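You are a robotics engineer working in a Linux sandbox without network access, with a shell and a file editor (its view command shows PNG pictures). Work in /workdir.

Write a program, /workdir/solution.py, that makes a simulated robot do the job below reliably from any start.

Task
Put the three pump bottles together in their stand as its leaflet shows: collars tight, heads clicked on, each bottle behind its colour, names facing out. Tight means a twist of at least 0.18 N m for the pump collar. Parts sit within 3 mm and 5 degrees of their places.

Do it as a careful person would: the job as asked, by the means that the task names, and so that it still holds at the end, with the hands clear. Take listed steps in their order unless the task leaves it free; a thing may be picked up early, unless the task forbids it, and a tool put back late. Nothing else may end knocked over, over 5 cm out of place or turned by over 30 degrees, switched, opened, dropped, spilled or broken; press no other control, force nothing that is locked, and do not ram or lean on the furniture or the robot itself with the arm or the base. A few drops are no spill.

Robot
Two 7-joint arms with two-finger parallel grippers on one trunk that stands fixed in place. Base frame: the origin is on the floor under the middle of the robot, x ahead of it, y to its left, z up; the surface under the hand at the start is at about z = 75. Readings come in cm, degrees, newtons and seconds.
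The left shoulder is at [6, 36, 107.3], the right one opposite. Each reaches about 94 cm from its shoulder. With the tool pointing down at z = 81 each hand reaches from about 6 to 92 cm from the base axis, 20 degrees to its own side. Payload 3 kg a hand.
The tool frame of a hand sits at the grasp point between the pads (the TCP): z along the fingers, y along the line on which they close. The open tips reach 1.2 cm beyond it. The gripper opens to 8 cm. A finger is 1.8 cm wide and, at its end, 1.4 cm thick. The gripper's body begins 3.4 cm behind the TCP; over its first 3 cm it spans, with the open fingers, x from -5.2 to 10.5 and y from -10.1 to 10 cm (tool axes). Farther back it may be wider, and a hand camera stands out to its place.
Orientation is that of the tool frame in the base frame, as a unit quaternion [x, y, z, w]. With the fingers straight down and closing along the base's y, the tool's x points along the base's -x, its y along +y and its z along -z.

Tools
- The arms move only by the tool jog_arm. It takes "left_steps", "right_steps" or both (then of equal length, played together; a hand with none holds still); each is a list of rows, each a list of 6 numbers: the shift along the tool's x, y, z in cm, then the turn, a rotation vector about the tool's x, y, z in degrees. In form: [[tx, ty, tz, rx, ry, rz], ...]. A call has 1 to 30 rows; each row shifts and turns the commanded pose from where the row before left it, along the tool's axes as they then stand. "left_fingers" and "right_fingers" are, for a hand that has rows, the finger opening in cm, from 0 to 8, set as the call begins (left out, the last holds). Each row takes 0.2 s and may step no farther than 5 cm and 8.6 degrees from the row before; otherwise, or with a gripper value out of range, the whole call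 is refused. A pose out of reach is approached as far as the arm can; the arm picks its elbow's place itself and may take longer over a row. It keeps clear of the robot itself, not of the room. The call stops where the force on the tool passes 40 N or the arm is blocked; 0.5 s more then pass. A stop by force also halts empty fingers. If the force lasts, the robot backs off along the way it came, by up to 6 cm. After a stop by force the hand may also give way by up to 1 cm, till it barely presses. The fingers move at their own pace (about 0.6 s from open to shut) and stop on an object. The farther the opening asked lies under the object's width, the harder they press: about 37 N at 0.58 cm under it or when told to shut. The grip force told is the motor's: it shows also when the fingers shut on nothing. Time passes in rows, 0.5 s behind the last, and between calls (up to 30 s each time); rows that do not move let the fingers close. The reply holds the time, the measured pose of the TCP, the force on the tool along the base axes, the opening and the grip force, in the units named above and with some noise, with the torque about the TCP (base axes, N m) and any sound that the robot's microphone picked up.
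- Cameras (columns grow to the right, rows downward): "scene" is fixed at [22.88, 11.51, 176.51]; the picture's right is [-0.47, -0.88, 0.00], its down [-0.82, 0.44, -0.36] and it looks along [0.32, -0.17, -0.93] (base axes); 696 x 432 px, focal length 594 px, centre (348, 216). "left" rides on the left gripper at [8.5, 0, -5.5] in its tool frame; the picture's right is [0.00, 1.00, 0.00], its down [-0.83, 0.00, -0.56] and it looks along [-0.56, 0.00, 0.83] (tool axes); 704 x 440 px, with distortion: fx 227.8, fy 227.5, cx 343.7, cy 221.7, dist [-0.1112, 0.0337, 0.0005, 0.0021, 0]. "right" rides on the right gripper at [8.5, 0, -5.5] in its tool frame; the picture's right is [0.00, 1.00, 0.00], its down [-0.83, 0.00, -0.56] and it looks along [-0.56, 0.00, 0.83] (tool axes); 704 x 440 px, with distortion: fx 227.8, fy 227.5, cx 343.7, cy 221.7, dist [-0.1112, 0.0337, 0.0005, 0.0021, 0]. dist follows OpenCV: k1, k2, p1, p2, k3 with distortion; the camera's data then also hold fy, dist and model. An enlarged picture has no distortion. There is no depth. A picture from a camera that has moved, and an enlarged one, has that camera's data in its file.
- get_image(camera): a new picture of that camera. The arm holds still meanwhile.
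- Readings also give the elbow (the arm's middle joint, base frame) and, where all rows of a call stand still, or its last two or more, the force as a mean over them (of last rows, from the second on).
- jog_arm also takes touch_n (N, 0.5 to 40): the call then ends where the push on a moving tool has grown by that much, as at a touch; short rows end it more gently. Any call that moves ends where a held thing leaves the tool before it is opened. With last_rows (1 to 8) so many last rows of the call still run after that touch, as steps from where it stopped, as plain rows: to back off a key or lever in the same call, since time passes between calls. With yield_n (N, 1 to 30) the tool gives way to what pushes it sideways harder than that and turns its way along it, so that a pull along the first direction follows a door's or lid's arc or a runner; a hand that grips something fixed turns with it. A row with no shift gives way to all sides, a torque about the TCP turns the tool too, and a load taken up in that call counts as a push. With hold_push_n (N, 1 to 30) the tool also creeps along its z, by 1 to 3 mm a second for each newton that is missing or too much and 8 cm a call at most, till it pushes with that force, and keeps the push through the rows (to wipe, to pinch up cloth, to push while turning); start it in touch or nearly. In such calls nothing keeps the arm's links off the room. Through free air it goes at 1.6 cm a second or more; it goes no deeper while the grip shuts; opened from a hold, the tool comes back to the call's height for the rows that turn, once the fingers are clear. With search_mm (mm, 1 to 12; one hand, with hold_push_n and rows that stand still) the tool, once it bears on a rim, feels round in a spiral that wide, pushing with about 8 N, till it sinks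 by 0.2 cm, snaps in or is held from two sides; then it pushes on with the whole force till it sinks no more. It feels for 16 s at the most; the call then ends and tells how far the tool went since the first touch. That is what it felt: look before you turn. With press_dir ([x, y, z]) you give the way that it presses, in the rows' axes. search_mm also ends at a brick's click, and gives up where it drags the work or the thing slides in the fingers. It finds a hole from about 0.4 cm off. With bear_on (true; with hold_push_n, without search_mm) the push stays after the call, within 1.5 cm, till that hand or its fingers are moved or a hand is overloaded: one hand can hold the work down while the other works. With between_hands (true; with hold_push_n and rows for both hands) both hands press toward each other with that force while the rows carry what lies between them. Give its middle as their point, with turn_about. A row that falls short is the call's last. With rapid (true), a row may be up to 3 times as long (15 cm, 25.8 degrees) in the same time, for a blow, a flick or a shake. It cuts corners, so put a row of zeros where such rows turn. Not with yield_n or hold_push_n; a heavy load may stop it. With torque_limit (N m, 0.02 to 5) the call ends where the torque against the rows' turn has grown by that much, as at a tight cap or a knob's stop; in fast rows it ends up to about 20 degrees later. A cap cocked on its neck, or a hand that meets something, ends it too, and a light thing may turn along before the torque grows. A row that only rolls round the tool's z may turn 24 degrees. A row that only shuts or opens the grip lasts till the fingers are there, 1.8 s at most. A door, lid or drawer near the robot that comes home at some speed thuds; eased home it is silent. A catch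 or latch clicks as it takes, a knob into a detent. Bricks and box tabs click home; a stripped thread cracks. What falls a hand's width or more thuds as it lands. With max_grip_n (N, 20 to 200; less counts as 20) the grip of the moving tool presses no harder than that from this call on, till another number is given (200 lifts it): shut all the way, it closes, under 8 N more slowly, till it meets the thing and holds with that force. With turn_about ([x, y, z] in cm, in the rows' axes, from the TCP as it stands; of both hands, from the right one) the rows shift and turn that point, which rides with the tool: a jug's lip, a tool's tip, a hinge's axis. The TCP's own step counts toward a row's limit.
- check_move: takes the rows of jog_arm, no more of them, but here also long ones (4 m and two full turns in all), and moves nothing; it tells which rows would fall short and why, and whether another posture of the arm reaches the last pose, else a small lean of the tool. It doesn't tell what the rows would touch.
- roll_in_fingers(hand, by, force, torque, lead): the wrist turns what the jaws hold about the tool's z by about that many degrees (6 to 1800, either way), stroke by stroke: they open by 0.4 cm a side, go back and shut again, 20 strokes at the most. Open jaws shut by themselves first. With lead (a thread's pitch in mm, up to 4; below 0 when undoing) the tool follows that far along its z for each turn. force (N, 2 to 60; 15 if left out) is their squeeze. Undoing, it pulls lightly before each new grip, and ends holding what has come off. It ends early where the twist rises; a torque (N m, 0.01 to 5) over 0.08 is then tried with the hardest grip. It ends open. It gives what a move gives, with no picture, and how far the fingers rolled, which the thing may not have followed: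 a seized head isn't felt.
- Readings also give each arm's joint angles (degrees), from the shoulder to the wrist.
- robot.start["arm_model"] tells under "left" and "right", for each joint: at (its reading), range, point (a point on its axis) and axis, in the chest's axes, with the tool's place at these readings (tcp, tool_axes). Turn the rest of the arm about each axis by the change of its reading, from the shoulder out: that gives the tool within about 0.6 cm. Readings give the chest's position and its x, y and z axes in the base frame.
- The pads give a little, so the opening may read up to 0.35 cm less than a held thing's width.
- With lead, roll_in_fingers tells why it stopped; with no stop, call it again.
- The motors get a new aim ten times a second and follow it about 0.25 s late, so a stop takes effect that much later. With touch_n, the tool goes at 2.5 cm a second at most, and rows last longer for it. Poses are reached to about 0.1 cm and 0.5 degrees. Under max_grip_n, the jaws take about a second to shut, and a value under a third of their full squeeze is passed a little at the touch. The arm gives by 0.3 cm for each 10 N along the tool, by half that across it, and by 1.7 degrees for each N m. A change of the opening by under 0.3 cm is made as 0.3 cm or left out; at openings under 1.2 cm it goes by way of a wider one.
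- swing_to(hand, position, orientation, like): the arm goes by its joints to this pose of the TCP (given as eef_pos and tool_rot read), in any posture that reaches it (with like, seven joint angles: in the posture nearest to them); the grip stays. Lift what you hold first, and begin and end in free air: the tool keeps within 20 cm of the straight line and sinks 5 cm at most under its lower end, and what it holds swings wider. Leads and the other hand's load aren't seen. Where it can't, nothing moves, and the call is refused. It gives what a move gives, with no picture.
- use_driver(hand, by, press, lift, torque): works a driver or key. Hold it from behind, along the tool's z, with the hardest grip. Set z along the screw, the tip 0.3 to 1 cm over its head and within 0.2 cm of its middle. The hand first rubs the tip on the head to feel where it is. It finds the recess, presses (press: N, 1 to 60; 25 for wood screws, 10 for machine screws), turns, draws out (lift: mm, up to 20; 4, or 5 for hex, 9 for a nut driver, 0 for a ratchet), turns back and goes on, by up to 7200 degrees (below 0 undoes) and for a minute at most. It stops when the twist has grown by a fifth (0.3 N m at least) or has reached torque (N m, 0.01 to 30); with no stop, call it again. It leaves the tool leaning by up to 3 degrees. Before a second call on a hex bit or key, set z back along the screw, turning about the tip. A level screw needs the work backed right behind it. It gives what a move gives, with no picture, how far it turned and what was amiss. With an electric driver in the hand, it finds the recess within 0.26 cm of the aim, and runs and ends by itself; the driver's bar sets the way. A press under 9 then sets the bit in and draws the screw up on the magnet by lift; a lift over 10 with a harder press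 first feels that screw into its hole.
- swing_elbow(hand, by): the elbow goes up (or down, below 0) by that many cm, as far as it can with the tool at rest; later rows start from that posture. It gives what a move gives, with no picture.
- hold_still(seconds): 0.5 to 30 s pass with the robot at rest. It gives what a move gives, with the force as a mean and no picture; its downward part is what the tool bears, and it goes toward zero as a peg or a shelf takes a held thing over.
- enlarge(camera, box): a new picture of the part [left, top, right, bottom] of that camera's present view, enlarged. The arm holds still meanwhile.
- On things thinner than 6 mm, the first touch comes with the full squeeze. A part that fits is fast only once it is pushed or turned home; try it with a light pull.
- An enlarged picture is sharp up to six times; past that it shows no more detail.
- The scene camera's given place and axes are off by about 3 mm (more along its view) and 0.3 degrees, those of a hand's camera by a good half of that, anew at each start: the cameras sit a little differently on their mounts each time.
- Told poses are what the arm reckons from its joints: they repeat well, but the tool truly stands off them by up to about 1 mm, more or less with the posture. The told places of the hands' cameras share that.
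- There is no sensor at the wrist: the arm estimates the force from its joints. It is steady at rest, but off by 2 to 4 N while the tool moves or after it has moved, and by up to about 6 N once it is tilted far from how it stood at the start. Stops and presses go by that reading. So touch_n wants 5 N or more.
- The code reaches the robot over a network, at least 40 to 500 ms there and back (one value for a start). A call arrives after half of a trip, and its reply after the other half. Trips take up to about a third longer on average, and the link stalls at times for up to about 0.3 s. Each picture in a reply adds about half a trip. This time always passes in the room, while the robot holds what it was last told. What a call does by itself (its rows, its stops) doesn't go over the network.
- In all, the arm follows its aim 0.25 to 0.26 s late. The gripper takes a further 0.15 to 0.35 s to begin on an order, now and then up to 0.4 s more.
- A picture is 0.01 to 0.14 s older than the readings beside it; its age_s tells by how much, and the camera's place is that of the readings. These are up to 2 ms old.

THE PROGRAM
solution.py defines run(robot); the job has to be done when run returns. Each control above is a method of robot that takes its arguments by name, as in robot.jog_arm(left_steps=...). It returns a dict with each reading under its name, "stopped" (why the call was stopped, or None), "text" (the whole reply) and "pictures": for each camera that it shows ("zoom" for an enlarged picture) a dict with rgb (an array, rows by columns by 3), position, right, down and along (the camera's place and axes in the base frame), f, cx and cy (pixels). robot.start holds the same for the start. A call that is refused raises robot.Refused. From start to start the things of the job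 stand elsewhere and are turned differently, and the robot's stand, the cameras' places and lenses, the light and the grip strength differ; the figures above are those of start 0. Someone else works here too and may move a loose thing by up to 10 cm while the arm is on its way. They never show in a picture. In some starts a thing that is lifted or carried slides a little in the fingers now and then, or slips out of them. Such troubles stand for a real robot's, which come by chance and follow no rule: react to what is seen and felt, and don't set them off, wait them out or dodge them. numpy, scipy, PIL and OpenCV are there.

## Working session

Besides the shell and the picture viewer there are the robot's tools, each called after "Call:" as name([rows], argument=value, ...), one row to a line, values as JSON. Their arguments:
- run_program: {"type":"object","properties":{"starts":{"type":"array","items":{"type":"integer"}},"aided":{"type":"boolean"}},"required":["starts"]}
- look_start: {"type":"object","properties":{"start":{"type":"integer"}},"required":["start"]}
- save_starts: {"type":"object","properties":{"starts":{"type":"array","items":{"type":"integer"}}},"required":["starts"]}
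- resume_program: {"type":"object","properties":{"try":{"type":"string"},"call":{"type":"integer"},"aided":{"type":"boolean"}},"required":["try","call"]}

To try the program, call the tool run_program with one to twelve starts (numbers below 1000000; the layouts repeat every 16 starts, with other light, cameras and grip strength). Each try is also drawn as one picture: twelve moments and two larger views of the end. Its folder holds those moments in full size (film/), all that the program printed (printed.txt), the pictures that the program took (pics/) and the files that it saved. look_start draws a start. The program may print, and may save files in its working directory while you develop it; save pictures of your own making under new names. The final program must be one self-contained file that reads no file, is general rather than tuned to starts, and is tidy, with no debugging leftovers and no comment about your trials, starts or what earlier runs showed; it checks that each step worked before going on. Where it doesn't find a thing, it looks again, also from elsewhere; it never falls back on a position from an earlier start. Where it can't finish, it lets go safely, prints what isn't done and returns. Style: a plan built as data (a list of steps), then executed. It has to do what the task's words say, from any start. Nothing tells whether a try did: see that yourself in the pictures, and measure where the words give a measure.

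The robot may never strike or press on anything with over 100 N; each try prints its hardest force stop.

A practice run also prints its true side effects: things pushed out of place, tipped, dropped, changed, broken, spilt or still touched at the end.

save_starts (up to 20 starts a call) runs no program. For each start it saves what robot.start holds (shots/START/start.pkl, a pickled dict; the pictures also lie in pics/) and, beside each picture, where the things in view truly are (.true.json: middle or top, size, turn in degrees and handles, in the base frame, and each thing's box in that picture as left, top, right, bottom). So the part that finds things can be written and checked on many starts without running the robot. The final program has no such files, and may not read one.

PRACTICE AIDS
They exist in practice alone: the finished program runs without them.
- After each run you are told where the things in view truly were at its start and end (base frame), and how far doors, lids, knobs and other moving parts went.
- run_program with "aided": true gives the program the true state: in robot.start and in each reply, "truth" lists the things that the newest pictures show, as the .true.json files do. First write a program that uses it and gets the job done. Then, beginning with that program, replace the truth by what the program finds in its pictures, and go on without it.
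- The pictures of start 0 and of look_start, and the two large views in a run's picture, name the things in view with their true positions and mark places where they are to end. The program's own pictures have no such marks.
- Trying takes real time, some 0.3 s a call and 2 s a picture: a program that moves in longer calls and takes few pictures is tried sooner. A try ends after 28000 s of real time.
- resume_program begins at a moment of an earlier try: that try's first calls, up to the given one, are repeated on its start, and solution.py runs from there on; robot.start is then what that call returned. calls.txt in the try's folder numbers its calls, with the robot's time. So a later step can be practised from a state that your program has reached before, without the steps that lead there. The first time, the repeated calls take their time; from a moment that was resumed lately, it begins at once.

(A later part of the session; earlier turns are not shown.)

```bash
cd /workdir; cat src/65_plan.py src/70_routes.py
```

```text
# ---------------------------------------------------------------- the plan

@dataclass(frozen=True, eq=False)
class Step:
    """One part and its seat in the stand's frame. All heights are of the part's foot over that seat."""
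    kind: Kind
    seat: tuple
    rim: float              # where it meets what it goes into
    hosts: tuple = ()       # what guides it, in turn; the stand if nothing else
    stop: float = 0.0       # where plain lowering ends
    fall: float = 0.0       # from where it may drop home, if the fingers can't follow
    snug: float = 0.0       # from where it is surely inside, and is pressed on if it sticks
    draw: float = 0.0       # how far it is drawn toward the hand once that end is in, to get its far end off the rim
    proud: float = 0.28     # how high it may seem to sit and yet be down
    tight: bool = False     # whether it has to be pressed right from the rim
    clings: bool = False    # whether it can stick in its host and lift that along
    finish: str = None      # what makes it fast

    def __str__(self):
        slot = {PITCH: " (left)", 0: " (middle)", -PITCH: " (right)"}[self.seat[1]] if self.hosts else ""
        return f"{self.finish or 'put in'} the {self.kind.name}{slot}"


SLOTS = ((AMBER, PITCH), (CREAM, 0), (BLUE, -PITCH))

# In the order of the leaflet.
PLAN = [
    *(Step(bottle, (0, y, 0.8), rim=2.7) for bottle, y in SLOTS),
    *(Step(CHAMBER_KIND, (0, y, 1.8), rim=11.4, hosts=(bottle,), snug=2.8) for bottle, y in SLOTS),
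    *(Step(SPRING_KIND, (0, y, 10.2), rim=4.2, hosts=(CHAMBER_KIND,), fall=3.0, clings=True) for _, y in SLOTS),
    *(Step(PISTON_KIND, (0, y, 13.2), rim=1.2, hosts=(CHAMBER_KIND,), snug=1.0, tight=True, clings=True) for _, y in SLOTS),
    *(Step(COLLAR_KIND, (0, y, 12.0), rim=5.4, hosts=(PISTON_KIND, bottle), stop=0.6, finish="tighten") for bottle, y in SLOTS),
    *(Step(HEAD_KIND, (0, y, 16.35), rim=1.05, hosts=(PISTON_KIND, COLLAR_KIND), stop=1.0, proud=0.38, finish="click on") for _, y in SLOTS),
    Step(TRAY_KIND, (-5.28, 0, 1.6), rim=0.75, draw=0.3),
    Step(STRIP_KIND, (-7.76, 0, 1.6), rim=0.75, draw=0.3),
]


# ---------------------------------------------------------------- what is known of the table

@dataclass(eq=False)
class Thing:
    kind: Kind
    pose: Pose = None       # None while it is in a hand or lost
    sure: bool = True       # False if the search had doubts

    @property
    def body(self):
        return self.kind.shape, self.pose

    @property
    def middle(self):
        return self.pose(self.kind.shape.middle)

    @property
    def points(self):
        return self.pose(self.kind.shape.points)

    @property
    def top(self):
        return self.pose(self.kind.shape.high[2] * Z)


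def straightened(pose, point):
    """A pose set exactly upright, with one of its points kept in place."""
    upright = turn(Z, pose.yaw)
    return Pose(pose(point) - upright @ point, upright)


def tidied(kind, pose):
    """The same pose, upright if it nearly is; a round thing is spun so that its y is level."""
    if pose.lean < 5:
        R = turn(Z, 0 if kind.round else pose.yaw)
    elif kind.round and pose.lean < 175:
        level = unit(np.cross(Z, pose.R[:, 2]))
        R = np.column_stack([np.cross(level, pose.R[:, 2]), level, pose.R[:, 2]])
    else:
        R = DOWN if kind.round else pose.R
    return Pose(pose(kind.shape.middle) - R @ kind.shape.middle, R)


class Bench:
    def __init__(self):
        self.board = None
        self.things = [Thing(kind) for kind in KIT]
        self.stand = self.things[0]
        self.placed = {}
        self.refuted = {kind: [] for kind in KIT}

    def loose(self, kind=None):
        return [thing for thing in self.things[1:] if thing not in self.placed.values() and kind in (None, thing.kind)]

    def bodies(self, but=()):
        return [thing.body for thing in self.things if thing.pose and thing not in but]

    def fixtures(self):
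        return [(shape, self.board) for shape in FIXTURES]

    def furniture(self):
        return self.fixtures() + [(shape, self.board) for shape in (SLAB, TABLE, BACKDROP, WALL)]

    def hosts(self, step):
        slot = {thing.kind: thing for other, thing in self.placed.items() if other.seat[:2] == step.seat[:2]}
        return [slot[kind] for kind in step.hosts] or [self.stand]

    def seat(self, step, host=None):
        """Where a step's part belongs: by the stand, or under the top of a host as that really stands."""
        seat = self.stand.pose @ Pose(step.seat)
        if host in (None, self.stand):
            return seat
        own = next(other for other, thing in self.placed.items() if thing is host)
        return Pose(host.top + (step.seat[2] - own.seat[2] - host.kind.shape.high[2]) * Z, seat.R)

    def rested(self, thing, within):
        """A thing's pose if it is right down in its seat or rests on something flat; None if it is so many degrees off that."""
        for step, other in self.placed.items():
            if other is thing:
                return at_level(thing.pose, self.board.p[2] + step.seat[2])
        floors = [(SLAB, self.board), (TABLE, self.board)] + ([] if thing is self.stand else [self.stand.body])
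        floor = at_level(Pose(thing.middle), floor_under(thing.middle[None], floors)[0])
        R, off = thing.kind.nearest_rest(thing.pose)
        rest = floor @ resting(thing.kind.shape, R)
        return rest if off < within and abs(rest(thing.kind.shape.middle)[2] - thing.middle[2]) < 0.7 else None

    def at_seat(self, thing, step):
        return thing.kind is step.kind and np.linalg.norm((thing.middle - self.seat(step).p)[:2]) < 2

    def last_step(self, thing):
        """The last step for which a loose thing may be needed."""
        return [step for step in PLAN if step.kind is thing.kind and step not in self.placed][-1]

    def candidates(self, step):
        """The loose things to try for a step: one that is in its seat already, else those that are surely there."""
        def rank(thing):
            return not self.at_seat(thing, step), not thing.sure

        things = sorted((thing for thing in self.loose(step.kind) if thing.pose), key=lambda thing: -thing.pose.p[1])
        return [thing for thing in things if rank(thing) == min(map(rank, things))]

    def move(self, thing, pose):
        """Note a thing's new pose; the stand takes along what is in it."""
        if thing is self.stand and thing.pose:
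            for part in self.placed.values():
                part.pose = pose @ thing.pose.inverse() @ part.pose
        thing.pose = pose

    def lose(self, thing, refute=True):
        """Note that a thing has to be searched for anew, and whether it is surely not where it was believed to be."""
        self.refuted[thing.kind] += [thing.pose] if refute else []
        thing.pose = None
        self.placed = {step: other for step, other in self.placed.items() if other is not thing}

    def note(self, thing, pose, sure):
        """Note where a search has found a loose thing, or that it has not."""
        thing.pose, thing.sure = pose and tidied(thing.kind, pose), sure
        if pose and pose.lean > 5:
            thing.pose = self.rested(thing, 10) or thing.pose

    def update(self, views, clear):
        """Check in wide pictures that the loose things are where they were, and search for those that are not.

        A find has to be rated `clear` at least.
        """
        self.board = refine(BOARD, self.board, views, (0.3, 0.3, 0.3, 0, 0, 0.5), reaches=(4, 3, 2.5))
        search = Search(views, self.board)
        rating, pose = search.confirm(STAND_KIND, self.stand.pose, [], self.bodies([self.stand])) if self.stand.pose else (0, None)
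        if rating < 0.35:
            (elsewhere, other), = search.find(STAND_KIND, 1, [], [])
            pose = other if elsewhere > max(rating + 0.1, 0.25) else self.stand.pose
        if pose is None:
            return
        self.move(self.stand, tidied(STAND_KIND, pose))
        for thing in self.loose():
            if thing.pose and not any(self.at_seat(thing, step) for step in PLAN):
                rating, pose = search.confirm(thing.kind, thing.pose, [self.stand.body], self.bodies([self.stand, thing]))
                self.note(thing, pose if rating > 0.3 else None, sure=True)
        for kind in dict.fromkeys(KIT[1:]):
            lost = [thing for thing in self.loose(kind) if not thing.pose]
            found = search.find(kind, len(lost), [self.stand.body], self.bodies([self.stand]), self.refuted[kind]) if lost else []
            for thing, (rating, pose) in zip(lost, found):
                self.note(thing, pose if rating > clear else None, sure=rating > 0.3)


# ---------------------------------------------------------------- choosing grips and ways

def sweep(poses, spacing):
    """Poses along a path, about `spacing` cm apart at the hand's ends."""
    yield poses[0]
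    for a, b in zip(poses, poses[1:]):
        distance, angle = a.gap(b)
        count = math.ceil((distance + angle / 5) / spacing)
        yield from (a.toward(b, k / count) for k in range(1, count + 1))


def lowest(bodies):
    return min(pose(shape.points)[:, 2].min() for shape, pose in bodies)


class Router:
    """Finds clear ways for an arm with a given opening and load: up, across and down."""

    def __init__(self, arm, obstacles, opening, load=None, skyline=0.0):
        self.arm, self.obstacles, self.opening, self.load, self.skyline = arm, obstacles, opening, load, skyline

    def room(self, poses, enough, needed=0.0):
        for pose in sweep(poses, max(enough, 1.2)):
            enough = self.obstacles.clearance(self.arm.bodies(pose, self.opening, self.load), enough)
            if enough < needed:
                break
        return enough

    def way_up(self, pose):
        """The pose, and if something hangs over it, a pose beside it from which the hand can rise."""
        needed = min(self.room([pose], 0.9), 0.8) - 0.15
        for aside in (None, -X, -Y, Y, unit(-X - Y), unit(Y - X), X):
            way = [pose] if aside is None else [pose, pose.shifted(4 * aside)]
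            if self.room(way + [raised(way[-1], 20)], 1.5, needed) >= needed:
                return way
        return [pose, pose]

    def route(self, start, goal):
        """Legs, each a list of poses, from start to goal; None if there is no way."""
        if self.arm.strain(goal) == math.inf or self.room([goal], 0.3) < 0.1:
            return None
        near = start.gap(goal)[0] < 9 and start.gap(goal)[1] < 20
        needed = min(self.room([start], 1.5), self.room([goal], 1.5)) - 0.1
        if near and self.room([start, goal], 1.5, needed) >= needed:
            return [[start, goal]]
        out, back = self.way_up(start), self.way_up(goal)
        hanging = max(pose.p[2] - lowest(self.arm.bodies(pose, self.opening, self.load)) for pose in (start, goal))
        safe = max(min(start.p[2], goal.p[2]), 0 if near else self.skyline + hanging + 1.5)
        for level in [*np.arange(safe, 114, 2.0), *np.arange(safe - 2, min(start.p[2], goal.p[2]) - 2, -2.0)]:
            across = self.arm.crossing(*(at_level(pose, max(level, pose.p[2])) for pose in (out[-1], back[-1])))
            ahead = [pose for pose in sweep(across, 6) if pose.gap(start)[0] > 3]
            if all(self.arm.strain(pose) < math.inf for pose in ahead) and self.room(across, 2.5, 1.8) >= 1.8:
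                legs = [out, [out[-1], across[0]], across, [across[-1], back[-1]], back[::-1]]
                return [leg for leg in legs if any(max(leg[0].gap(pose)) > 0.01 for pose in leg[1:])]
        return None


@dataclass
class Grasp:
    """An arm's way to take a thing: `hold` is the thing's pose in the tool frame."""
    arm: Arm
    thing: Thing
    grip: Grip
    hold: Pose
    opening: float
    cost: float = 0.0

    @property
    def tool(self):
        return self.thing.pose @ self.hold.inverse()

    @property
    def upright_tool(self):
        """The tool pose if the thing is taken to stand exactly upright."""
        return straightened(self.thing.pose, self.hold.inverse().p) @ self.hold.inverse()

    @property
    def hover(self):
        """The tool pose with the fingertips just over the thing."""
        return raised(self.tool, self.thing.points[:, 2].max() + 1.5 - lowest([(fingers_at(1.0), self.tool)]))

    def to(self, goal, likeness, height, rim=0.0):
        return Transfer(self, goal, goal.inverse() @ likeness @ self.grip.tool @ self.hold, height, rim)


@dataclass
class Transfer:
    """A grasp, and the likeness of the goal (as a spin) and the height over it at which the thing is let go."""
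    grasp: Grasp
    goal: Pose
    spin: Pose
    height: float = 0.0
    rim: float = 0.0

    def tool(self, goal, height, hold=None):
        return raised(goal @ self.spin, height) @ (hold or self.grasp.hold).inverse()

    @property
    def effort(self):
        arm, tool = self.grasp.arm, self.tool(self.goal, self.height)
        return self.grasp.cost + arm.strain(tool) + abs(arm.winding(tool) - arm.winding(self.grasp.tool)) / 200


class Planner:
    def __init__(self, bench, arms):
        self.bench, self.arms = bench, arms

    def obstacles(self, arm, but=(), extra=()):
        other, = (other for other in self.arms if other is not arm)
        idle = other.bodies(other.aim, other.opening, other.load) if other.held else other.bodies(other.rest, 8.0)
        return Obstacles(self.bench.furniture() + self.bench.bodies(but) + idle + list(extra))

    def router(self, arm, opening, load=None, but=()):
        tops = [thing.points[:, 2].max() for thing in self.bench.loose() if thing.pose and thing not in but]
        return Router(arm, self.obstacles(arm, but), opening, load, max(tops, default=0))

    @staticmethod
    def ranked(arm, grip, poses):
        """The reachable ones of some poses of a thing, as (cost, pose), easiest first."""
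        costs = [(arm.strain(pose @ grip.tool) + 6 * abs((pose.R @ grip.tool.R)[2, 1]), pose) for pose in poses]
        return sorted((pair for pair in costs if pair[0] < 6), key=lambda pair: pair[0])

    def grasps(self, arm, thing, grip, extra=()):
        """The clear ways to take a thing with a grip, best first; `extra` are bodies yet to come."""
        obstacles = self.obstacles(arm, extra=extra)
        others = Obstacles(self.bench.fixtures() + self.bench.bodies([thing]) + list(extra))
        found = []
        for cost, pose in self.ranked(arm, grip, thing.kind.likenesses(thing.pose)):
            if len(found) > 1 and cost > sorted(grasp.cost for grasp in found)[1]:
                break
            for slack in (1.6, 1.0, 0.6):
                grasp = Grasp(arm, thing, grip, (pose @ grip.tool).inverse() @ thing.pose, min(grip.width + slack, 8.0))
                way = [grasp.tool, grasp.hover]
                if Router(arm, obstacles, grasp.opening).room(way, 0.3, 0.08) >= 0.08 and Router(arm, others, grip.width).room(way[:1], 0.3) > 0:
                    grasp.cost = cost + 1.6 - slack + 3 * (1 - Router(arm, others, grasp.opening).room(way, 1.0))
                    found.append(grasp)
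                    break
        return sorted(found, key=lambda grasp: grasp.cost)

    def handiness(self, thing, extra=()):
        """The cost of the simplest grip that can take a thing; infinite if none can."""
        grips = sorted(thing.kind.grips, key=lambda grip: grip.cost)
        return next((grip.cost for grip, arm in product(grips, self.arms) if self.grasps(arm, thing, grip, extra)), math.inf)

    def releases(self, arm, thing, grip, goal, rim, fall):
        """The clear ways to let a thing go at a goal, best first, as (pose of the thing, height)."""
        obstacles = self.obstacles(arm, [thing])
        routers = [Router(arm, obstacles, opening) for opening in (min(grip.width + 1.0, 8.0), grip.width)]
        for _, pose in self.ranked(arm, grip, thing.kind.likenesses(goal)):
            tool = pose @ grip.tool
            clear = (h for h in np.arange(0, fall + 0.01, 0.1) if all(router.room([raised(tool, h)], 0.3) >= 0.12 for router in routers))
            height = next(clear, None)
            if height is not None and routers[0].room([raised(tool, height), raised(tool, rim + 3)], 0.3, 0.1) >= 0.1:
                yield pose, height

    def transfers(self, thing, goal, rim=0.0, fall=0.0, dearest=3.0, extra=()):
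        """The ways to bring a thing to a goal in one grip, best first."""
        options = []
        for arm, grip in product(self.arms, thing.kind.grips):
            if grip.cost < dearest and (picks := self.ranked(arm, grip, thing.kind.likenesses(thing.pose))):
                if puts := self.ranked(arm, grip, thing.kind.likenesses(goal)):
                    options.append((grip.cost + picks[0][0] + puts[0][0], arm, grip))
        for _, arm, grip in sorted(options, key=lambda option: option[0]):
            if grasps := self.grasps(arm, thing, grip, extra)[:2]:
                releases = islice(self.releases(arm, thing, grip, goal, rim, fall), 2)
                ways = [grasp.to(goal, pose, height, rim) for (pose, height), grasp in product(releases, grasps)]
                yield from sorted(ways, key=lambda way: way.effort)

    def for_step(self, thing, step, extra=()):
        return self.transfers(thing, self.bench.seat(step), step.rim, max(step.fall, step.stop), extra=extra)

    def lifted(self, arm, tool, load, but=()):
        """The tool pose at which a load that was just taken has come free."""
        obstacles = self.obstacles(arm, but)
        rise = next((h for h in np.arange(2.5, 16, 1.5) if obstacles.clearance([(load[0], raised(tool, h) @ load[1])], 1) > 0.6), 2.5)
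        return raised(tool, rise)

    def path(self, transfer):
        """The tool poses of a whole transfer; None if there is no clear way."""
        grasp, arm, thing = transfer.grasp, transfer.grasp.arm, transfer.grasp.thing
        load = thing.kind.shape, grasp.hold
        lifted = self.lifted(arm, grasp.tool, load, [thing])
        there = self.router(arm, grasp.opening).route(arm.aim, grasp.hover)
        back = there and self.router(arm, grasp.grip.width, load, [thing]).route(lifted, transfer.tool(transfer.goal, transfer.rim + 3))
        if not back:
            return None
        there, back = ([pose for leg in legs for pose in leg[1:]] for legs in (there, back))
        return [*there, grasp.tool, lifted, *back, transfer.tool(transfer.goal, transfer.height)]

    def free_spots(self, thing, R, extra=()):
        """Poses at which a thing can be set down on the board with room around it, best first."""
        shape, board = thing.kind.shape, self.bench.board
        others = Obstacles(self.bench.fixtures() + self.bench.bodies([thing]) + list(extra))
        spots = []
        for x, y in product(np.arange(-13.5, 12, 2.5), np.arange(-35, 36, 2.5)):
            pose = board @ Pose((x, y, 0)) @ resting(shape, R)
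            if np.all(np.abs(board.inverse()(pose(shape.points))[:, :2]) < (15.5, 39.5)):
                if (room := others.clearance([(shape, pose)], 5)) > 1.2:
                    spots.append((np.linalg.norm(pose.p[:2] - (48, 0)) / 8 - room, pose))
        chosen = []
        for _, pose in sorted(spots, key=lambda pair: pair[0]):
            if all(pose.gap(other)[0] > 4.5 for other in chosen):
                chosen.append(pose)
        return chosen

    def ways_down(self, grasp):
        """Transfers that stand a held thing on a free spot."""
        for spot in self.free_spots(grasp.thing, np.eye(3))[:6] if grasp.thing.kind.stands else []:
            for pose, height in islice(self.releases(grasp.arm, grasp.thing, grasp.grip, spot, 0, 0.3), 1):
                yield grasp.to(spot, pose, height)

    def stagings(self, thing, step, extra=()):
        """Transfers to free spots from which a thing can go to its seat; a fallen one may first be laid so that it can be stood up."""
        kind, pose = thing.kind, thing.pose
        if self.handiness(thing) == math.inf:
            return
        upright = self.free_spots(thing, np.eye(3), extra)[:8] if kind.stands else []
        lying = (spot for R in kind.rests if abs(R[2, 2]) < 0.2 and (pose.lean > 45 or not kind.stands)
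                 for yaw in (180, 90, 270, 135, 225, 0) for spot in self.free_spots(thing, turn(Z, yaw) @ R, extra)[:4])
        for spot in chain(upright, lying):
            thing.pose = spot
            onward = chain(self.for_step(thing, step, extra), *(self.transfers(thing, up, fall=0.5, dearest=math.inf) for up in upright[:2] if spot.lean > 45))
            useful = next(onward, None)
            thing.pose = pose
            if useful:
                yield from islice(self.transfers(thing, spot, fall=0.5, dearest=math.inf), 6)

    def blockers(self, thing, step):
        """The loose things that keep a hand from taking a thing, and the room that this hand needs."""
        others = {other: other.pose for other in self.bench.loose() if other is not thing and other.pose and other.kind.stands}
        for other in others:
            other.pose = None
        transfer = next(chain(self.for_step(thing, step), self.stagings(thing, step)), None)
        for other, pose in others.items():
            other.pose = pose
        if transfer is None:
            return [], []
        grasp = transfer.grasp
        room = [body for pose in (grasp.tool, grasp.hover) for body in grasp.arm.bodies(pose, grasp.opening)]
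        return [other for other in others if Obstacles(room).clearance([other.body], 1) < 0.6], room
```

```bash
cd /workdir; sed -n 1,300p src/80_job.py
```

```text
# ---------------------------------------------------------------- doing the job

# Where each hand takes its wide pictures, as x, y (to its own side), yaw and tilt over the board.
SURVEYS = (((4.5, 5, 0, 15), (-5, 13, 0, 20), (4.5, 27, 0, 15), (-5, 37, 0, 20)),
           ((-3, 3, 0, 25), (9, 14, 50, 20), (9, 36, -70, 20), (-6, 46, 50, 20)))
# Offsets, ahead and to the left of the hand, for one try at a seat after the other.
NUDGES = ((0, 0, 0), (0, 0, 0), (0.18, 0, 0), (-0.18, 0, 0), (0, 0.11, 0), (0, -0.11, 0))
TOUCH = 6.0
TRIES = 8


def over(tool, points):
    """A tool pose raised until the fingertips are above some points."""
    return raised(tool, max(points[:, 2].max() + 1.5 - lowest([(fingers_at(1.0), tool)]), 1.5))


def holds_spring(chamber, view):
    """Whether a steep view shows the dark spring deep in a chamber, with the pale wall bare over it."""
    away = unit((chamber.top - view.camera.p) * (1, 1, 0))
    arc = np.array([turn(Z, angle) @ away for angle in range(-50, 51, 10)])
    wall, *coil = (np.median(view.sample(view.tints, chamber.top + radius * arc - depth * Z)[:, 0])
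                   for radius, depth in ((0.82, 0.4), (0.2, 1.2), (0.3, 1.2), (0.4, 1.2), (0.5, 1.2)))
    trace("sunk", float(wall), wall - np.array(coil), float(wall - np.mean(coil)), angle_between(view.camera.p - chamber.top, Z))
    return wall - np.mean(coil) > 1.4


def by_its_names(strip, view):
    """The strip's pose, turned round if a view of one of its faces shows that the coloured fields are on the other side."""
    side = math.copysign(1, strip.pose.inverse()(view.camera.p)[0])
    fields = (np.array(list(product([0.2 * side], end * side * np.arange(4.5, 9.4, 0.3), (1.3, 1.7, 2.1)))) for end in (-1, 1))
    amber, blue = (np.nanmedian(view.sample(view.tints, strip.pose(field))[:, 1]) for field in fields)
    trace("names", side, float(blue - amber))
    return strip.pose if (blue - amber > 0.6) == (side < 0) else strip.pose @ Pose(R=turn(Z, 180))


class Job:
    def __init__(self, robot):
        self.robot = robot
        self.arms = [Arm(robot, side) for side in ("left", "right")]
        self.bench = Bench()
        self.planner = Planner(self.bench, self.arms)
        self.transfers = {}             # how each step's part was brought
        self.nudges = {step: cycle(NUDGES) for step in PLAN}
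        self.fast, self.done = set(), set()
        self.way_back = None            # how the held thing can be put down where it came from

    # ---- getting about

    def park(self, arm):
        if arm.aim.gap(arm.rest)[0] > 1:
            try:
                self.follow(arm, arm.rest)
            except Trouble:
                with suppress(Trouble):
                    arm.go(arm.within_reach(at_level(arm.pose, arm.rest.p[2])), pace=0.5, touch=2 * TOUCH)
                if arm.pose.p[2] < self.bench.board.p[2] + 25:
                    raise
                arm.limber_up()
        if arm.wandered:
            arm.limber_up()

    def make_way(self, arm):
        for other in self.arms:
            if other is not arm and not other.held:
                self.park(other)

    def travel(self, arm, goal, opening=None):
        self.make_way(arm)
        self.follow(arm, goal, opening)

    def follow(self, arm, goal, opening=None):
        router = self.planner.router(arm, opening or arm.opening, arm.load)
        legs = router.route(arm.aim, goal)
        if legs is None:
            raise Trouble(f"there is no clear way for the {arm.side} arm")
        trace("route", arm.side, [leg[-1].p.round(1).tolist() for leg in legs], round(heading(goal)))
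        for leg in legs:
            pace = np.clip(2 * router.room(leg, 2.3), 1.2, 3.0 if arm.held else 4.5)
            arm.go(*leg[1:], pace=pace, fingers=opening if leg is legs[-1] else None)

    def can_travel(self, arm, goal, opening=None, then=()):
        """Whether there is a clear way to a goal, and on through some poses, that the arm can follow."""
        if legs := self.planner.router(arm, opening or arm.opening, arm.load).route(arm.aim, goal):
            self.make_way(arm)
        return bool(legs) and arm.can_follow([*(pose for leg in legs for pose in leg[1:]), *then])

    def choose(self, transfers):
        """The first of some transfers that has a clear path which its arm can follow."""
        for arm in self.arms:
            if arm.wandered:
                self.park(arm)
        for transfer in islice(transfers, 30):
            if path := self.planner.path(transfer):
                self.make_way(transfer.grasp.arm)
                if transfer.grasp.arm.can_follow(path):
                    return transfer
        return None

    # ---- looking

    def get_ready(self):
        """Calibrate the cameras and find the board."""
        for arm in self.arms:
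            arm.go(at_level(arm.aim, max(arm.aim.p[2], 112)), fingers=8.0)
        for x, y in ((48, 22), (58, 20), (42, 28)):
            views = []
            for arm in self.arms:
                arm.go(hand_at((x, y * arm.sign, 112), tilt=15))
                arm.calibrated = arm.calibrated or arm.calibrate()
                views.append(arm.enlarge((40, 0, 664, 390)))
            self.bench.board, quality = find_board(views)
            trace("board", self.bench.board, quality)
            if quality > 0.7 and all(arm.calibrated for arm in self.arms):
                break
        if quality < 0.5:
            raise Trouble("the board with the parts was not found")
        for arm in self.arms:
            arm.rest.p[1] = max(arm.rest.p[1], self.bench.board(WALL.high)[1] + 16)

    def survey(self, thorough=False):
        """Look over the whole table, and from more sides if a thing is still missing."""
        views = []
        for spots in SURVEYS:
            for arm in sorted(self.arms, key=lambda arm: -arm.aim.gap(arm.rest)[0]):
                for x, y, yaw, tilt in spots:
                    pose = arm.within_reach(self.bench.board @ hand_at((x, y * arm.sign, 28), yaw * arm.sign, tilt))
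                    if self.planner.router(arm, 8.0).route(arm.aim, pose):
                        self.travel(arm, pose, 8.0)
                        views.append(arm.enlarge((88, 0, 600, 320)))
            if spots is SURVEYS[-1] or not thorough:
                self.bench.update(views, 0.18 if spots is SURVEYS[-1] else 0.33)
                if all(thing.pose for thing in self.bench.things):
                    return

    def inspect(self, arm, hover, points, opening=None):
        """Two close pictures: from a step aside, as nearly over the points as may be, and from the hover pose.

        What the hand holds is measured anew on the way.
        """
        router = self.planner.router(arm, opening or arm.opening, arm.load)
        back, across = unit(hover.R[:, 0] * (-1, -1, 0)), unit(hover.R[:, 1] * (1, 1, 0))
        asides = [hover.shifted(by + rise * Z) for by in (6 * back, 3.5 * back, 5 * across, -5 * across, -4 * back) for rise in (1.5, 4)]
        roomy = (pose for pose in asides if arm.posture(pose)[0] < 70 and arm.strain(pose) < math.inf
                 and router.room([pose], 1.5) > 1.0 and router.room([hover, pose], 0.5) > 0.15)
        aside = next((pose for pose in roomy if self.can_travel(arm, pose, opening, [hover])), None)
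        if aside is None:
            aside = raised(hover, 2)
            self.travel(arm, hover, opening)
        views, glances = [], []
        for pose in (aside, hover):
            self.travel(arm, pose, opening)
            arm.go(pose)
            views.append(arm.look_at(points))
            glances += [arm.glance()] if arm.held else []
        if arm.held:
            self.refit_hold(arm, glances)
        return [view.behind([(arm.held.kind.shape, view.camera @ arm.mount.inverse() @ arm.hold)] if arm.held else []) for view in views]

    def peer(self, points, axes, slants):
        """A free hand's picture of some points, from a direction whose angle to one of some axes lies between two slants."""
        middle = points.mean(axis=0)
        poses = [(hand_at(middle + turn(Z, yaw) @ (ahead, aside, rise), yaw), abs(aside) / 4) for yaw in (0, 45, -45, 90, -90)
                 for ahead, rise in ((4.7, 4), (3, 8), (0, 13), (-3, 9), (-6, 12)) for aside in (0, 5, -5)]
        ways = [(extra + arm.strain(pose) + arm.aim.gap(pose)[0] / 20, arm, pose) for arm in self.arms if not arm.held for pose, extra in poses]
        for _, arm, pose in sorted(ways, key=lambda way: way[0]):
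            slant = min(angle_between(pose(arm.mount.p) - middle, axis) for axis in axes)
            if slants[0] < slant < slants[1] and self.planner.router(arm, arm.opening).room([pose], 1.2) > 1 and self.can_travel(arm, pose):
                self.travel(arm, pose)
                arm.go(pose)
                return arm.look_at(points)
        return None

    def broadside(self, kind, pose):
        """A picture of a long thing from its side, in a list that is empty if there is none to be had."""
        normal = pose.R[:, 0]
        view = kind.long and self.peer(margin(pose(kind.shape.points), 2.0), (normal, -normal), (0, 62))
        return [view] if view else []

    def sight(self, arm):
        """A hand sees a long part that it holds only end-on. Let the other measure how it hangs over the stand, along it and in height."""
        shape, held, stand = arm.held.kind.shape, arm.pose @ arm.hold, self.bench.stand
        for view in self.broadside(arm.held.kind, at_level(held, stand.top[2])):
            self.make_way(arm)
            view = view.behind(arm.bodies(arm.pose, arm.opening) + self.bench.bodies([stand]))
            seen = locate(STAND, [stand.pose], [view.behind([(shape, held)])], (0.5, 0.5, 0), (0.3, 0.3, 0.15, 0.5, 0.3, 1))
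            shift = seen @ stand.pose.inverse()
            swung = [(shift @ held).turned(seen.R[:, 0], angle) for angle in np.arange(-3, 3.1, 0.75)]
            hung = locate(shape, swung, [view], (0, 0.8, 0.5), (0.01, 0.3, 0.2, 1.5, 0.05, 0.05), tries=3, axes=seen.R)
            trace("sighted", arm.held.kind.name, "stand", seen.p - stand.pose.p, support(STAND, seen, [view.behind([(shape, held)])]), "part", (shift.inverse() @ hung).p - held.p, (shift @ held).gap(hung)[1], support(shape, hung, [view]), compare(arm.held.kind, hung))
            sketch([view.behind([(shape, held)]), view], [(STAND, seen), (shape, hung)], "sighted")
            if support(shape, hung, [view]) > 0.7:
                arm.hold = (shift @ arm.pose).inverse() @ hung

    def relocate(self, thing, views, reach=0.5, lean=4.0, play=0.0, least=0.5):
        """Fit a thing anew in close pictures; with `play` its level is measured too. Tells whether they bear it out."""
        shape, spin = thing.kind.shape, 0 if thing.kind.round and thing.pose.lean < 20 else 3
        views = [view.behind(self.bench.bodies([thing]) + self.bench.fixtures()) for view in views]
        views = [view for view in views if len(edges_of(shape, thing.pose, view).local) > 12]
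        rested, fits = None if play else self.bench.rested(thing, 35), []
        for start, play in ((rested, 0), (thing.pose, play or 0.3)):
            if start is None or not views:
                continue
            give, tilt = (0.3, lean) if play else (0.04, lean if start.lean < 10 else 0.5)
            pose = locate(shape, [start], views, (reach, reach, play), (0.3, 0.3, give, tilt, tilt, spin), tries=4)
            if pose.lean < 5:
                pose = straightened(pose, np.vstack([edges_of(shape, start, view).local for view in views]).mean(axis=0))
                pose = refine(shape, pose, views, (0.2, 0.2, give, 0.7, 0.7, spin), reaches=(5, 3, 2.5))
            quality = min(support(shape, pose, views[-1:]), support(shape, pose, views))
            trace("relocated", thing.kind.name, pose, "moved", pose.p - thing.pose.p, play, float(quality), compare(thing.kind, pose))
            sketch(views, [(shape, pose)], thing.kind.name)
            if quality > least:
                fits.append((quality - (0.1 if play else 0), pose))
            if quality > 0.75:
                break
        if fits:
            self.bench.move(thing, max(fits, key=lambda fit: fit[0])[1])
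        return bool(fits)

    def refit_hold(self, arm, views):
        """Measure how the held thing sits in the fingers; it may have slid, twisted or swung."""
        kind = arm.held.kind
        shape, spin, sway = kind.shape, 0 if kind.round else 2.5, 1.0 if kind.crisp else 0.15
        level = unit(np.cross(Y, arm.pose.R[2]))
        pads = Pose((0, 0, 0.6), np.column_stack([level, Y, np.cross(level, Y)]))
        across, roll = (0.005, 0.1) if kind.long and abs(arm.hold.R[1, 1]) < 0.5 else (0.04, 1.0)
        kept = refine(shape, arm.hold, views, (0.07 * sway, across, 0.11, roll, 1.5 * sway, spin), frame=pads)
        moved = [arm.hold.turned(Y, angle, pads.p) for angle in (np.arange(-15, 16, 3 if shape.radius < 4 else 1.5) if kind.crisp else [0])]
        moved += [arm.hold.turned(pads.R[:, 2], angle, pads.p) for angle in range(-33, 34, 3) if spin]
        slid = locate(shape, moved, views, (0.3 * sway, 0, 1.0), (0.15 * sway, 0.04, 0.15, 1.5 * roll, 1.5 * sway, spin), axes=pads.R)
        qualities = [support(shape, hold, views) for hold in (kept, slid)]
        hold = slid if qualities[1] > qualities[0] + 0.12 else kept
        trace("hold", arm.held.kind.name, "kept", kept.p - arm.hold.p, arm.hold.gap(kept)[1], "slid", slid.p - arm.hold.p, arm.hold.gap(slid)[1], np.array(qualities), compare(arm.held.kind, arm.pose @ hold))
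        sketch(views, [(shape, hold)], "held " + arm.held.kind.name)
        if max(qualities) < 0.45:
            raise Trouble(f"the {arm.held.kind.name} does not sit in the fingers as it should")
        arm.hold = hold

    # ---- taking and letting go

    def take(self, grasp):
        """Find a thing exactly, and close the fingers on it."""
        arm, thing = grasp.arm, grasp.thing
        views = self.broadside(thing.kind, thing.pose) + self.inspect(arm, grasp.hover, margin(thing.points, 1.0), grasp.opening)
        if not self.relocate(thing, views, reach=0.8, least=0.72 if thing.kind.long else 0.58):
            self.miss(thing, f"the {thing.kind.name} is not where it was")
        if self.planner.router(arm, grasp.opening).room([grasp.tool, grasp.hover], 0.3) < -0.1:
            raise Trouble(f"there is no room to take the {thing.kind.name}")
        tool = grasp.tool if thing.pose.lean > 5 else grasp.upright_tool
        arm.go(at_level(tool, grasp.hover.p[2]), pace=1.5)
        met = all(arm.go(tool, pace=0.5, touch=TOUCH + more) and arm.pose.p[2] > tool.p[2] + 0.25 for more in (0, 1))
        if met or not arm.settle(tool):
            raise Trouble(f"the fingers met something at the {thing.kind.name}")
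        arm.set_fingers(0.0)
        arm.hold = grasp.hold
        trace("gripped", thing.kind.name, arm.opening, arm.force)
        if not grasp.grip.fits(arm.opening):
            self.miss(thing, f"the fingers did not get the {thing.kind.name}")

    def miss(self, thing, why):
        if thing in self.bench.loose():
            self.bench.lose(thing)
        raise Trouble(why)

    def lift(self, grasp):
        arm, thing = grasp.arm, grasp.thing
        lifted = self.planner.lifted(arm, arm.aim, (thing.kind.shape, grasp.hold), [thing])
        self.way_back = Transfer(grasp, thing.pose, Pose(), rim=lifted.p[2] - arm.aim.p[2] - 2.5)
        arm.held, thing.pose = thing, None
        arm.go(lifted, pace=1.0)

    def open(self, arm):
        """Open the fingers a little; what they held is taken to stay where it is."""
        if arm.held:
            arm.held.pose, arm.held = arm.pose @ arm.hold, None
        arm.set_fingers(min(arm.opening + 1.1, 8.0))

    def set_down(self, transfer):
        """Lower the held thing onto a transfer's goal and let it go."""
        arm, thing, spot = transfer.grasp.arm, transfer.grasp.thing, transfer.goal
        self.travel(arm, transfer.tool(spot, transfer.rim + 3, arm.hold))
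        with suppress(Trouble):
            self.refit_hold(arm, [arm.glance()])
        arm.settle(transfer.tool(spot, transfer.rim + transfer.height + 1, arm.hold), arm.hold.p)
        arm.go(transfer.tool(spot, transfer.height - 0.15, arm.hold), pace=0.3, touch=TOUCH)
        self.open(arm)
        thing.pose = tidied(thing.kind, at_level(thing.pose, spot.p[2]))
        arm.go(over(arm.aim, thing.points), pace=0.8)

    def stage(self, thing, step, extra=()):
        """Set a thing down where it is better placed for its step. Tells whether there was a way to."""
        transfer = self.choose(self.planner.stagings(thing, step, extra))
        if transfer:
            trace("stage", thing.kind.name, thing.pose, "to", transfer.goal, transfer.grasp.arm.side, transfer.grasp.grip.cost)
            self.take(transfer.grasp)
            self.lift(transfer.grasp)
            self.set_down(transfer)
        return bool(transfer)
```

```bash
cd /workdir; sed -n 300,600p src/80_job.py
```

```text
    def uncover(self, thing, step):
        """Move aside a loose part that keeps the hands from a thing. Tells whether one was moved."""
        blockers, room = self.planner.blockers(thing, step)
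        trace("blockers", thing.kind.name, [other.kind.name for other in blockers])
        return any(self.stage(other, self.bench.last_step(other), room) for other in blockers)

    def clear_way(self, step):
        """Move aside the loose parts that would be shut in before their turn comes."""
        bench = self.bench
        for thing in bench.loose():
            own = bench.last_step(thing)
            coming = [(other.kind.shape, bench.seat(other)) for other in PLAN[:PLAN.index(own)]
                      if other not in bench.placed and other.kind is not thing.kind]
            if thing.pose and coming and Obstacles(coming).clearance([thing.body], 12) < 12:
                if self.planner.handiness(thing, coming) > self.planner.handiness(thing) + 1.1:
                    self.stage(thing, own, coming)

    # ---- putting a part in its place

    def seat_points(self, step):
        """What a close picture of a step's seat should hold."""
        rim = raised(self.bench.seat(step), step.rim)
        return margin(rim.p[None], 2.5) if step.hosts else margin(rim(step.kind.shape.points * (1, 1, 0)), 2.0)

    def find_hosts(self, step, views):
        for host in self.bench.hosts(step):
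            if not self.relocate(host, views, lean=0.3 if host is self.bench.stand else 2.0):
                self.done -= {other for other, thing in self.bench.placed.items() if thing is host}
                raise Trouble(f"the {host.kind.name} is not where it was")

    def insert(self, transfer, step):
        """Lower the held part into its seat, looking and aiming anew whenever it meets a rim.

        A part that does not show how the rim has swung it is taken anew instead.
        """
        arm, bench = transfer.grasp.arm, self.bench
        hosts = bench.hosts(step)
        for nudge in islice(self.nudges[step], len(NUDGES) if step.kind.crisp else 1):
            views = self.inspect(arm, transfer.tool(bench.seat(step, hosts[0]), step.rim + 3, arm.hold), self.seat_points(step))
            self.find_hosts(step, views)
            self.sight(arm)
            first, last = (bench.seat(step, host).shifted(turn(Z, heading(arm.aim)) @ nudge) for host in (hosts[0], hosts[-1]))
            arm.go(transfer.tool(first, step.rim + 1.5, arm.hold), pace=1.0)
            entered = arm.settle(transfer.tool(first, step.rim + 0.3, arm.hold), arm.hold.p) and (
                self.push_in(arm, step, last, step.snug) if step.tight else self.lower(transfer, step, first, last))
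            if entered or not self.back_out(arm, step, transfer.tool(first, step.rim + 3, arm.hold).p[2]):
                bench.placed[step] = arm.held
                arm.held.pose, arm.held = arm.pose @ arm.hold, None
                return
        raise Trouble(f"the {step.kind.name} would not go in")

    def lower(self, transfer, step, first, last):
        """Lower a part along its guides until it touches, slowly past the rim. Tells whether it got deep enough."""
        arm, end = transfer.grasp.arm, max(step.stop, transfer.height)
        inside, last = max(step.rim - 0.6, end), last.shifted(math.copysign(step.draw, last.inverse()(arm.aim.p)[1]) * last.R[:, 1])
        way = [(first, height) for height in (*np.arange(step.rim + 0.18, inside, -0.12), inside)]
        way += [(last, max(inside - 0.8, end)), (last, end - (0.0 if transfer.height or step.stop > 0.8 else 0.15))]
        arm.go(*(transfer.tool(seat, height, arm.hold) for seat, height in way), pace=0.4, touch=TOUCH)
        height = arm.pose(arm.hold.p)[2] - last.p[2]
        trace("inserted", step.kind.name, "height", height, "end", end, arm.force, compare(step.kind, arm.pose @ arm.hold))
        return height < max(end, step.fall) + 0.3 or height < step.snug and self.push_in(arm, step, last)

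    def push_in(self, arm, step, seat, rim=math.inf):
        """Press a part home, unless it bears on a rim. Tells whether it went in."""
        for force in arm.press(0.15, 27):
            height = arm.pose(arm.hold.p)[2] - seat.p[2]
            if force > 6 and height > rim or force > 12 and height < 0.05:
                break
        trace("inserted", step.kind.name, "height", height, "force", force, compare(step.kind, arm.pose @ arm.hold))
        arm.ease()
        return height < rim

    def back_out(self, arm, step, level):
        """Raise a part off its seat. If it sticks in its host and lifts that along, put both back. Tells whether it came free."""
        host, stuck = self.bench.hosts(step)[0], arm.pose
        arm.go(at_level(arm.aim, level), pace=0.8)
        if step.clings:
            views = [arm.look_at(margin(self.seat_points(step), 1.5)).behind([(step.kind.shape, arm.pose @ arm.hold)] + self.bench.bodies([host]))]
            stayed, came = (support(host.kind.shape, locate(host.kind.shape, [raised(host.pose, rise)], views, (0.25, 0.25, 0.3), (0.1, 0.1, 0.1, 1, 1, 0)), views)
                            for rise in (0, level - stuck.p[2]))
            trace("back_out", float(stayed), float(came))
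            if came > stayed:
                arm.go(stuck, pace=0.3, touch=TOUCH)
                return False
        return True

    def bring(self, step):
        """Take a part for a step, by way of a free spot if need be, and lower it into its seat."""
        for _ in range(6):
            things = self.bench.candidates(step)
            if not things:
                raise Trouble(f"no {step.kind.name} was found")
            for view in self.broadside(step.kind, things[0].pose) if step.kind is STRIP_KIND else []:
                things[0].pose = by_its_names(things[0], view)
            for thing in things:
                if transfer := self.choose(self.planner.for_step(thing, step)):
                    trace("transfer", thing.kind.name, thing.pose, transfer.grasp.arm.side, "cost", transfer.grasp.grip.cost, "open", transfer.grasp.opening, "height", transfer.height)
                    self.take(transfer.grasp)
                    self.transfers[step] = transfer
                    self.lift(transfer.grasp)
                    return self.insert(transfer, step)
            if not any(remedy(thing, step) for remedy in (self.stage, self.uncover) for thing in things):
                for thing in things:
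                    self.bench.lose(thing, refute=not thing.sure)
                raise Trouble(f"neither hand can take the {step.kind.name}")
        raise Trouble(f"the {step.kind.name} could not be brought to its place")

    def tighten(self, arm, step):
        """Screw the collar down, measure the twist that it bears, and turn the bottle back square."""
        seat = self.bench.seat(step, self.bench.hosts(step)[-1])
        home = hand_at(seat(COLLAR_KIND.grips[0].tool.p), heading(arm.aim))
        self.open(arm)
        for turns in range(6):
            arm.settle(raised(home, max(step.stop - 0.2 * turns, 0)))
            if arm.screw(240):
                break
        for _ in range(3):
            arm.settle(home)
            slack = arm.torque[2]
            arm.set_fingers(0.0)
            for _ in range(20):
                pose = arm.aim.turned(Z, -2)
                arm.go(pose, pose, pose)
                if arm.torque[2] - slack > 0.33:
                    break
            loaded = arm.torque[2]
            self.open(arm)
            trace("twist", _, slack, loaded, arm.torque[2], compare(step.kind, seat))
            if loaded - arm.torque[2] > 0.22:
                self.fast.add(step)
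                arm.settle(home)
                arm.set_fingers(0.0)
                arm.go(arm.aim.turned(Z, 4.5), pace=0.5)
                return
        raise Trouble("the collar does not get tight")

    def click_on(self, arm, step):
        """Press the head straight down until it snaps onto the stem."""
        for force in arm.press(0.12, 31):
            if "snap" in arm.text or force > 31:
                self.fast.add(step)
                break
        arm.ease()

    def vantage(self, step):
        """An arm and a tool pose from which to look at a placed part: from right above, if there is room."""
        thing, grasp = self.bench.placed[step], self.transfers[step].grasp
        points = np.vstack([thing.points, self.bench.hosts(step)[-1].points])
        above = over(hand_at(thing.top), points)
        for arm in sorted(self.arms, key=lambda arm: arm is not grasp.arm):
            if arm.strain(above.shifted(3.5 * X + 1.5 * Z)) < math.inf and self.planner.router(arm, arm.opening).room([above], 1) > 0.5:
                return arm, above
        return grasp.arm, over(grasp.tool, points)

    def check(self, step):
        """Look at a placed part. Tells whether it is right down in its seat, and by how much it is turned."""
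        bench, thing, transfer = self.bench, self.bench.placed[step], self.transfers[step]
        arm, host = transfer.grasp.arm, bench.hosts(step)[-1]
        thing.pose = bench.seat(step, host) @ transfer.spin
        if arm.aim.gap(transfer.grasp.tool)[0] < 5:
            arm.go(over(arm.aim, np.vstack([thing.points, host.points])), pace=0.8)
        arm, hover = self.vantage(step)
        views = self.inspect(arm, hover, np.vstack([self.seat_points(step), thing.top]))
        if step.finish == "tighten":
            views.insert(0, arm.look_at(np.vstack([bench.stand.points, host.points])))
            self.relocate(bench.stand, views[:1], lean=0.3)
        sides = self.broadside(step.kind, thing.pose)
        if step.kind is SPRING_KIND and (steep := self.peer(margin(host.top[None], 2.0), [Z], (17, 28))):
            views.append(steep)
        self.relocate(host, views + sides, lean=0.3 if host is bench.stand else 2.0)
        thing.pose = bench.seat(step, host) @ transfer.spin
        for view in sides if step.kind is STRIP_KIND else []:
            thing.pose = by_its_names(thing, view)
        if not (holds_spring(host, views[-1]) if step.kind is SPRING_KIND else self.relocate(thing, views + sides, play=np.clip(step.rim, 0.7, 1.5))):
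            bench.lose(thing)
            self.fast.discard(step)
            raise Trouble(f"the {step.kind.name} is not seen in its place")
        off = min((bench.seat(step, base).inverse() @ thing.pose for base in (host, bench.stand)), key=lambda off: np.linalg.norm(off.p))
        turned = bench.stand.pose.inverse() @ (host if step.finish == "tighten" else thing).pose
        spin = 0.0 if step.kind.round and not step.finish else wrap(turned.yaw, 90 if step.finish == "tighten" else step.kind.period)
        trace("CHECK", str(step), off, "spin", spin, "end", off.p[2] + abs(off.R[2, 1]) * step.kind.shape.high[1])
        higher_end = off.p[2] + abs(off.R[2, 1]) * step.kind.shape.high[1]
        return higher_end < step.proud and np.linalg.norm(off.p) < 0.45 and off.lean < 4.5, spin

    def do(self, step):
        """Carry out a step and see that it worked; a part that is fast but turned is set square."""
        if step not in self.bench.placed:
            self.clear_way(step)
            self.bring(step)
            arm = self.transfers[step].grasp.arm
            if step.finish:
                FINISHES[step.finish](self, arm, step)
            self.open(arm)
        for _ in range(4):
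            down, spin = self.check(step)
            seated = down and (not step.finish or step in self.fast)
            if seated and abs(spin) < 3.5:
                return
            if not step.finish and not step.snug:
                del self.bench.placed[step]
                raise Trouble(f"the {step.kind.name} does not sit in its place")
            grasp = self.transfers[step].grasp
            self.take(grasp)
            if seated:
                grasp.arm.go(grasp.arm.aim.turned(Z, -spin, grasp.thing.pose.p), pace=0.5)
            elif step.snug:
                self.push_in(grasp.arm, step, self.bench.seat(step))
            else:
                FINISHES[step.finish](self, grasp.arm, step)
            self.open(grasp.arm)
        raise Trouble(f"the {step.kind.name} does not sit in its place")

    # ---- when things go wrong

    def let_go(self):
        """Put down what is still held, where it came from or on a free spot, and open the fingers."""
        for arm in self.arms:
            if arm.held and self.way_back.grasp.grip.fits(arm.opening):
                spare = list(islice(self.planner.ways_down(self.way_back.grasp), 3))
                for transfer in spare + [self.way_back] if arm.held.kind.round else [self.way_back] + spare:
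                    if arm.held:
                        with suppress(Trouble):
                            self.set_down(transfer)
                if arm.held:
                    with suppress(Trouble):
                        arm.go(at_level(arm.aim, self.bench.board.p[2]), pace=0.3, touch=TOUCH)
            if arm.held or arm.gripping:
                arm.held = None
                self.open(arm)

    def recover(self, step, thorough):
        """Free the hands and look over the table; a part that slipped out over its seat is looked for there first."""
        self.let_go()
        transfer = self.transfers.get(step)
        if transfer and not transfer.grasp.thing.pose and step not in self.bench.placed:
            if np.linalg.norm((transfer.grasp.arm.pose(transfer.grasp.hold.p) - self.bench.seat(step).p)[:2]) < 1.5:
                self.bench.placed[step] = transfer.grasp.thing
                with suppress(Trouble):
                    self.check(step)
        self.survey(thorough)

    def work(self, plan):
        """Do the steps in their order, trying each anew after trouble."""
        troubles, unsure = dict.fromkeys(plan, 0), True
        while step := next((step for step in plan if step not in self.done), None):
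            try:
                trace("STEP", str(step))
                if unsure:
                    self.recover(step, thorough=troubles[step] > 1)
                if not self.bench.stand.pose:
                    raise Trouble("the stand was not found")
                self.do(step)
                self.done.add(step)
                unsure = False
            except (Trouble, self.robot.Refused) as trouble:
                print(f"{step}: {trouble}")
                trace("TROUBLE", str(step), trouble)
                troubles[step], unsure = troubles[step] + 1, True
                if troubles[step] == TRIES:
                    return

    def retire(self):
        self.let_go()
        for arm in sorted(self.arms, key=lambda arm: -arm.aim.gap(arm.rest)[0]):
            with suppress(Trouble):
                self.park(arm)


FINISHES = {"tighten": Job.tighten, "click on": Job.click_on}


def run(robot):
    job = Job(robot)
    try:
        job.get_ready()
        job.work(PLAN)
        job.retire()
    except Trouble as trouble:
        print(trouble)
    left = [str(step) for step in PLAN if step not in job.done]
    print("Not done: " + ", ".join(left) if left else "All steps are done.")
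```

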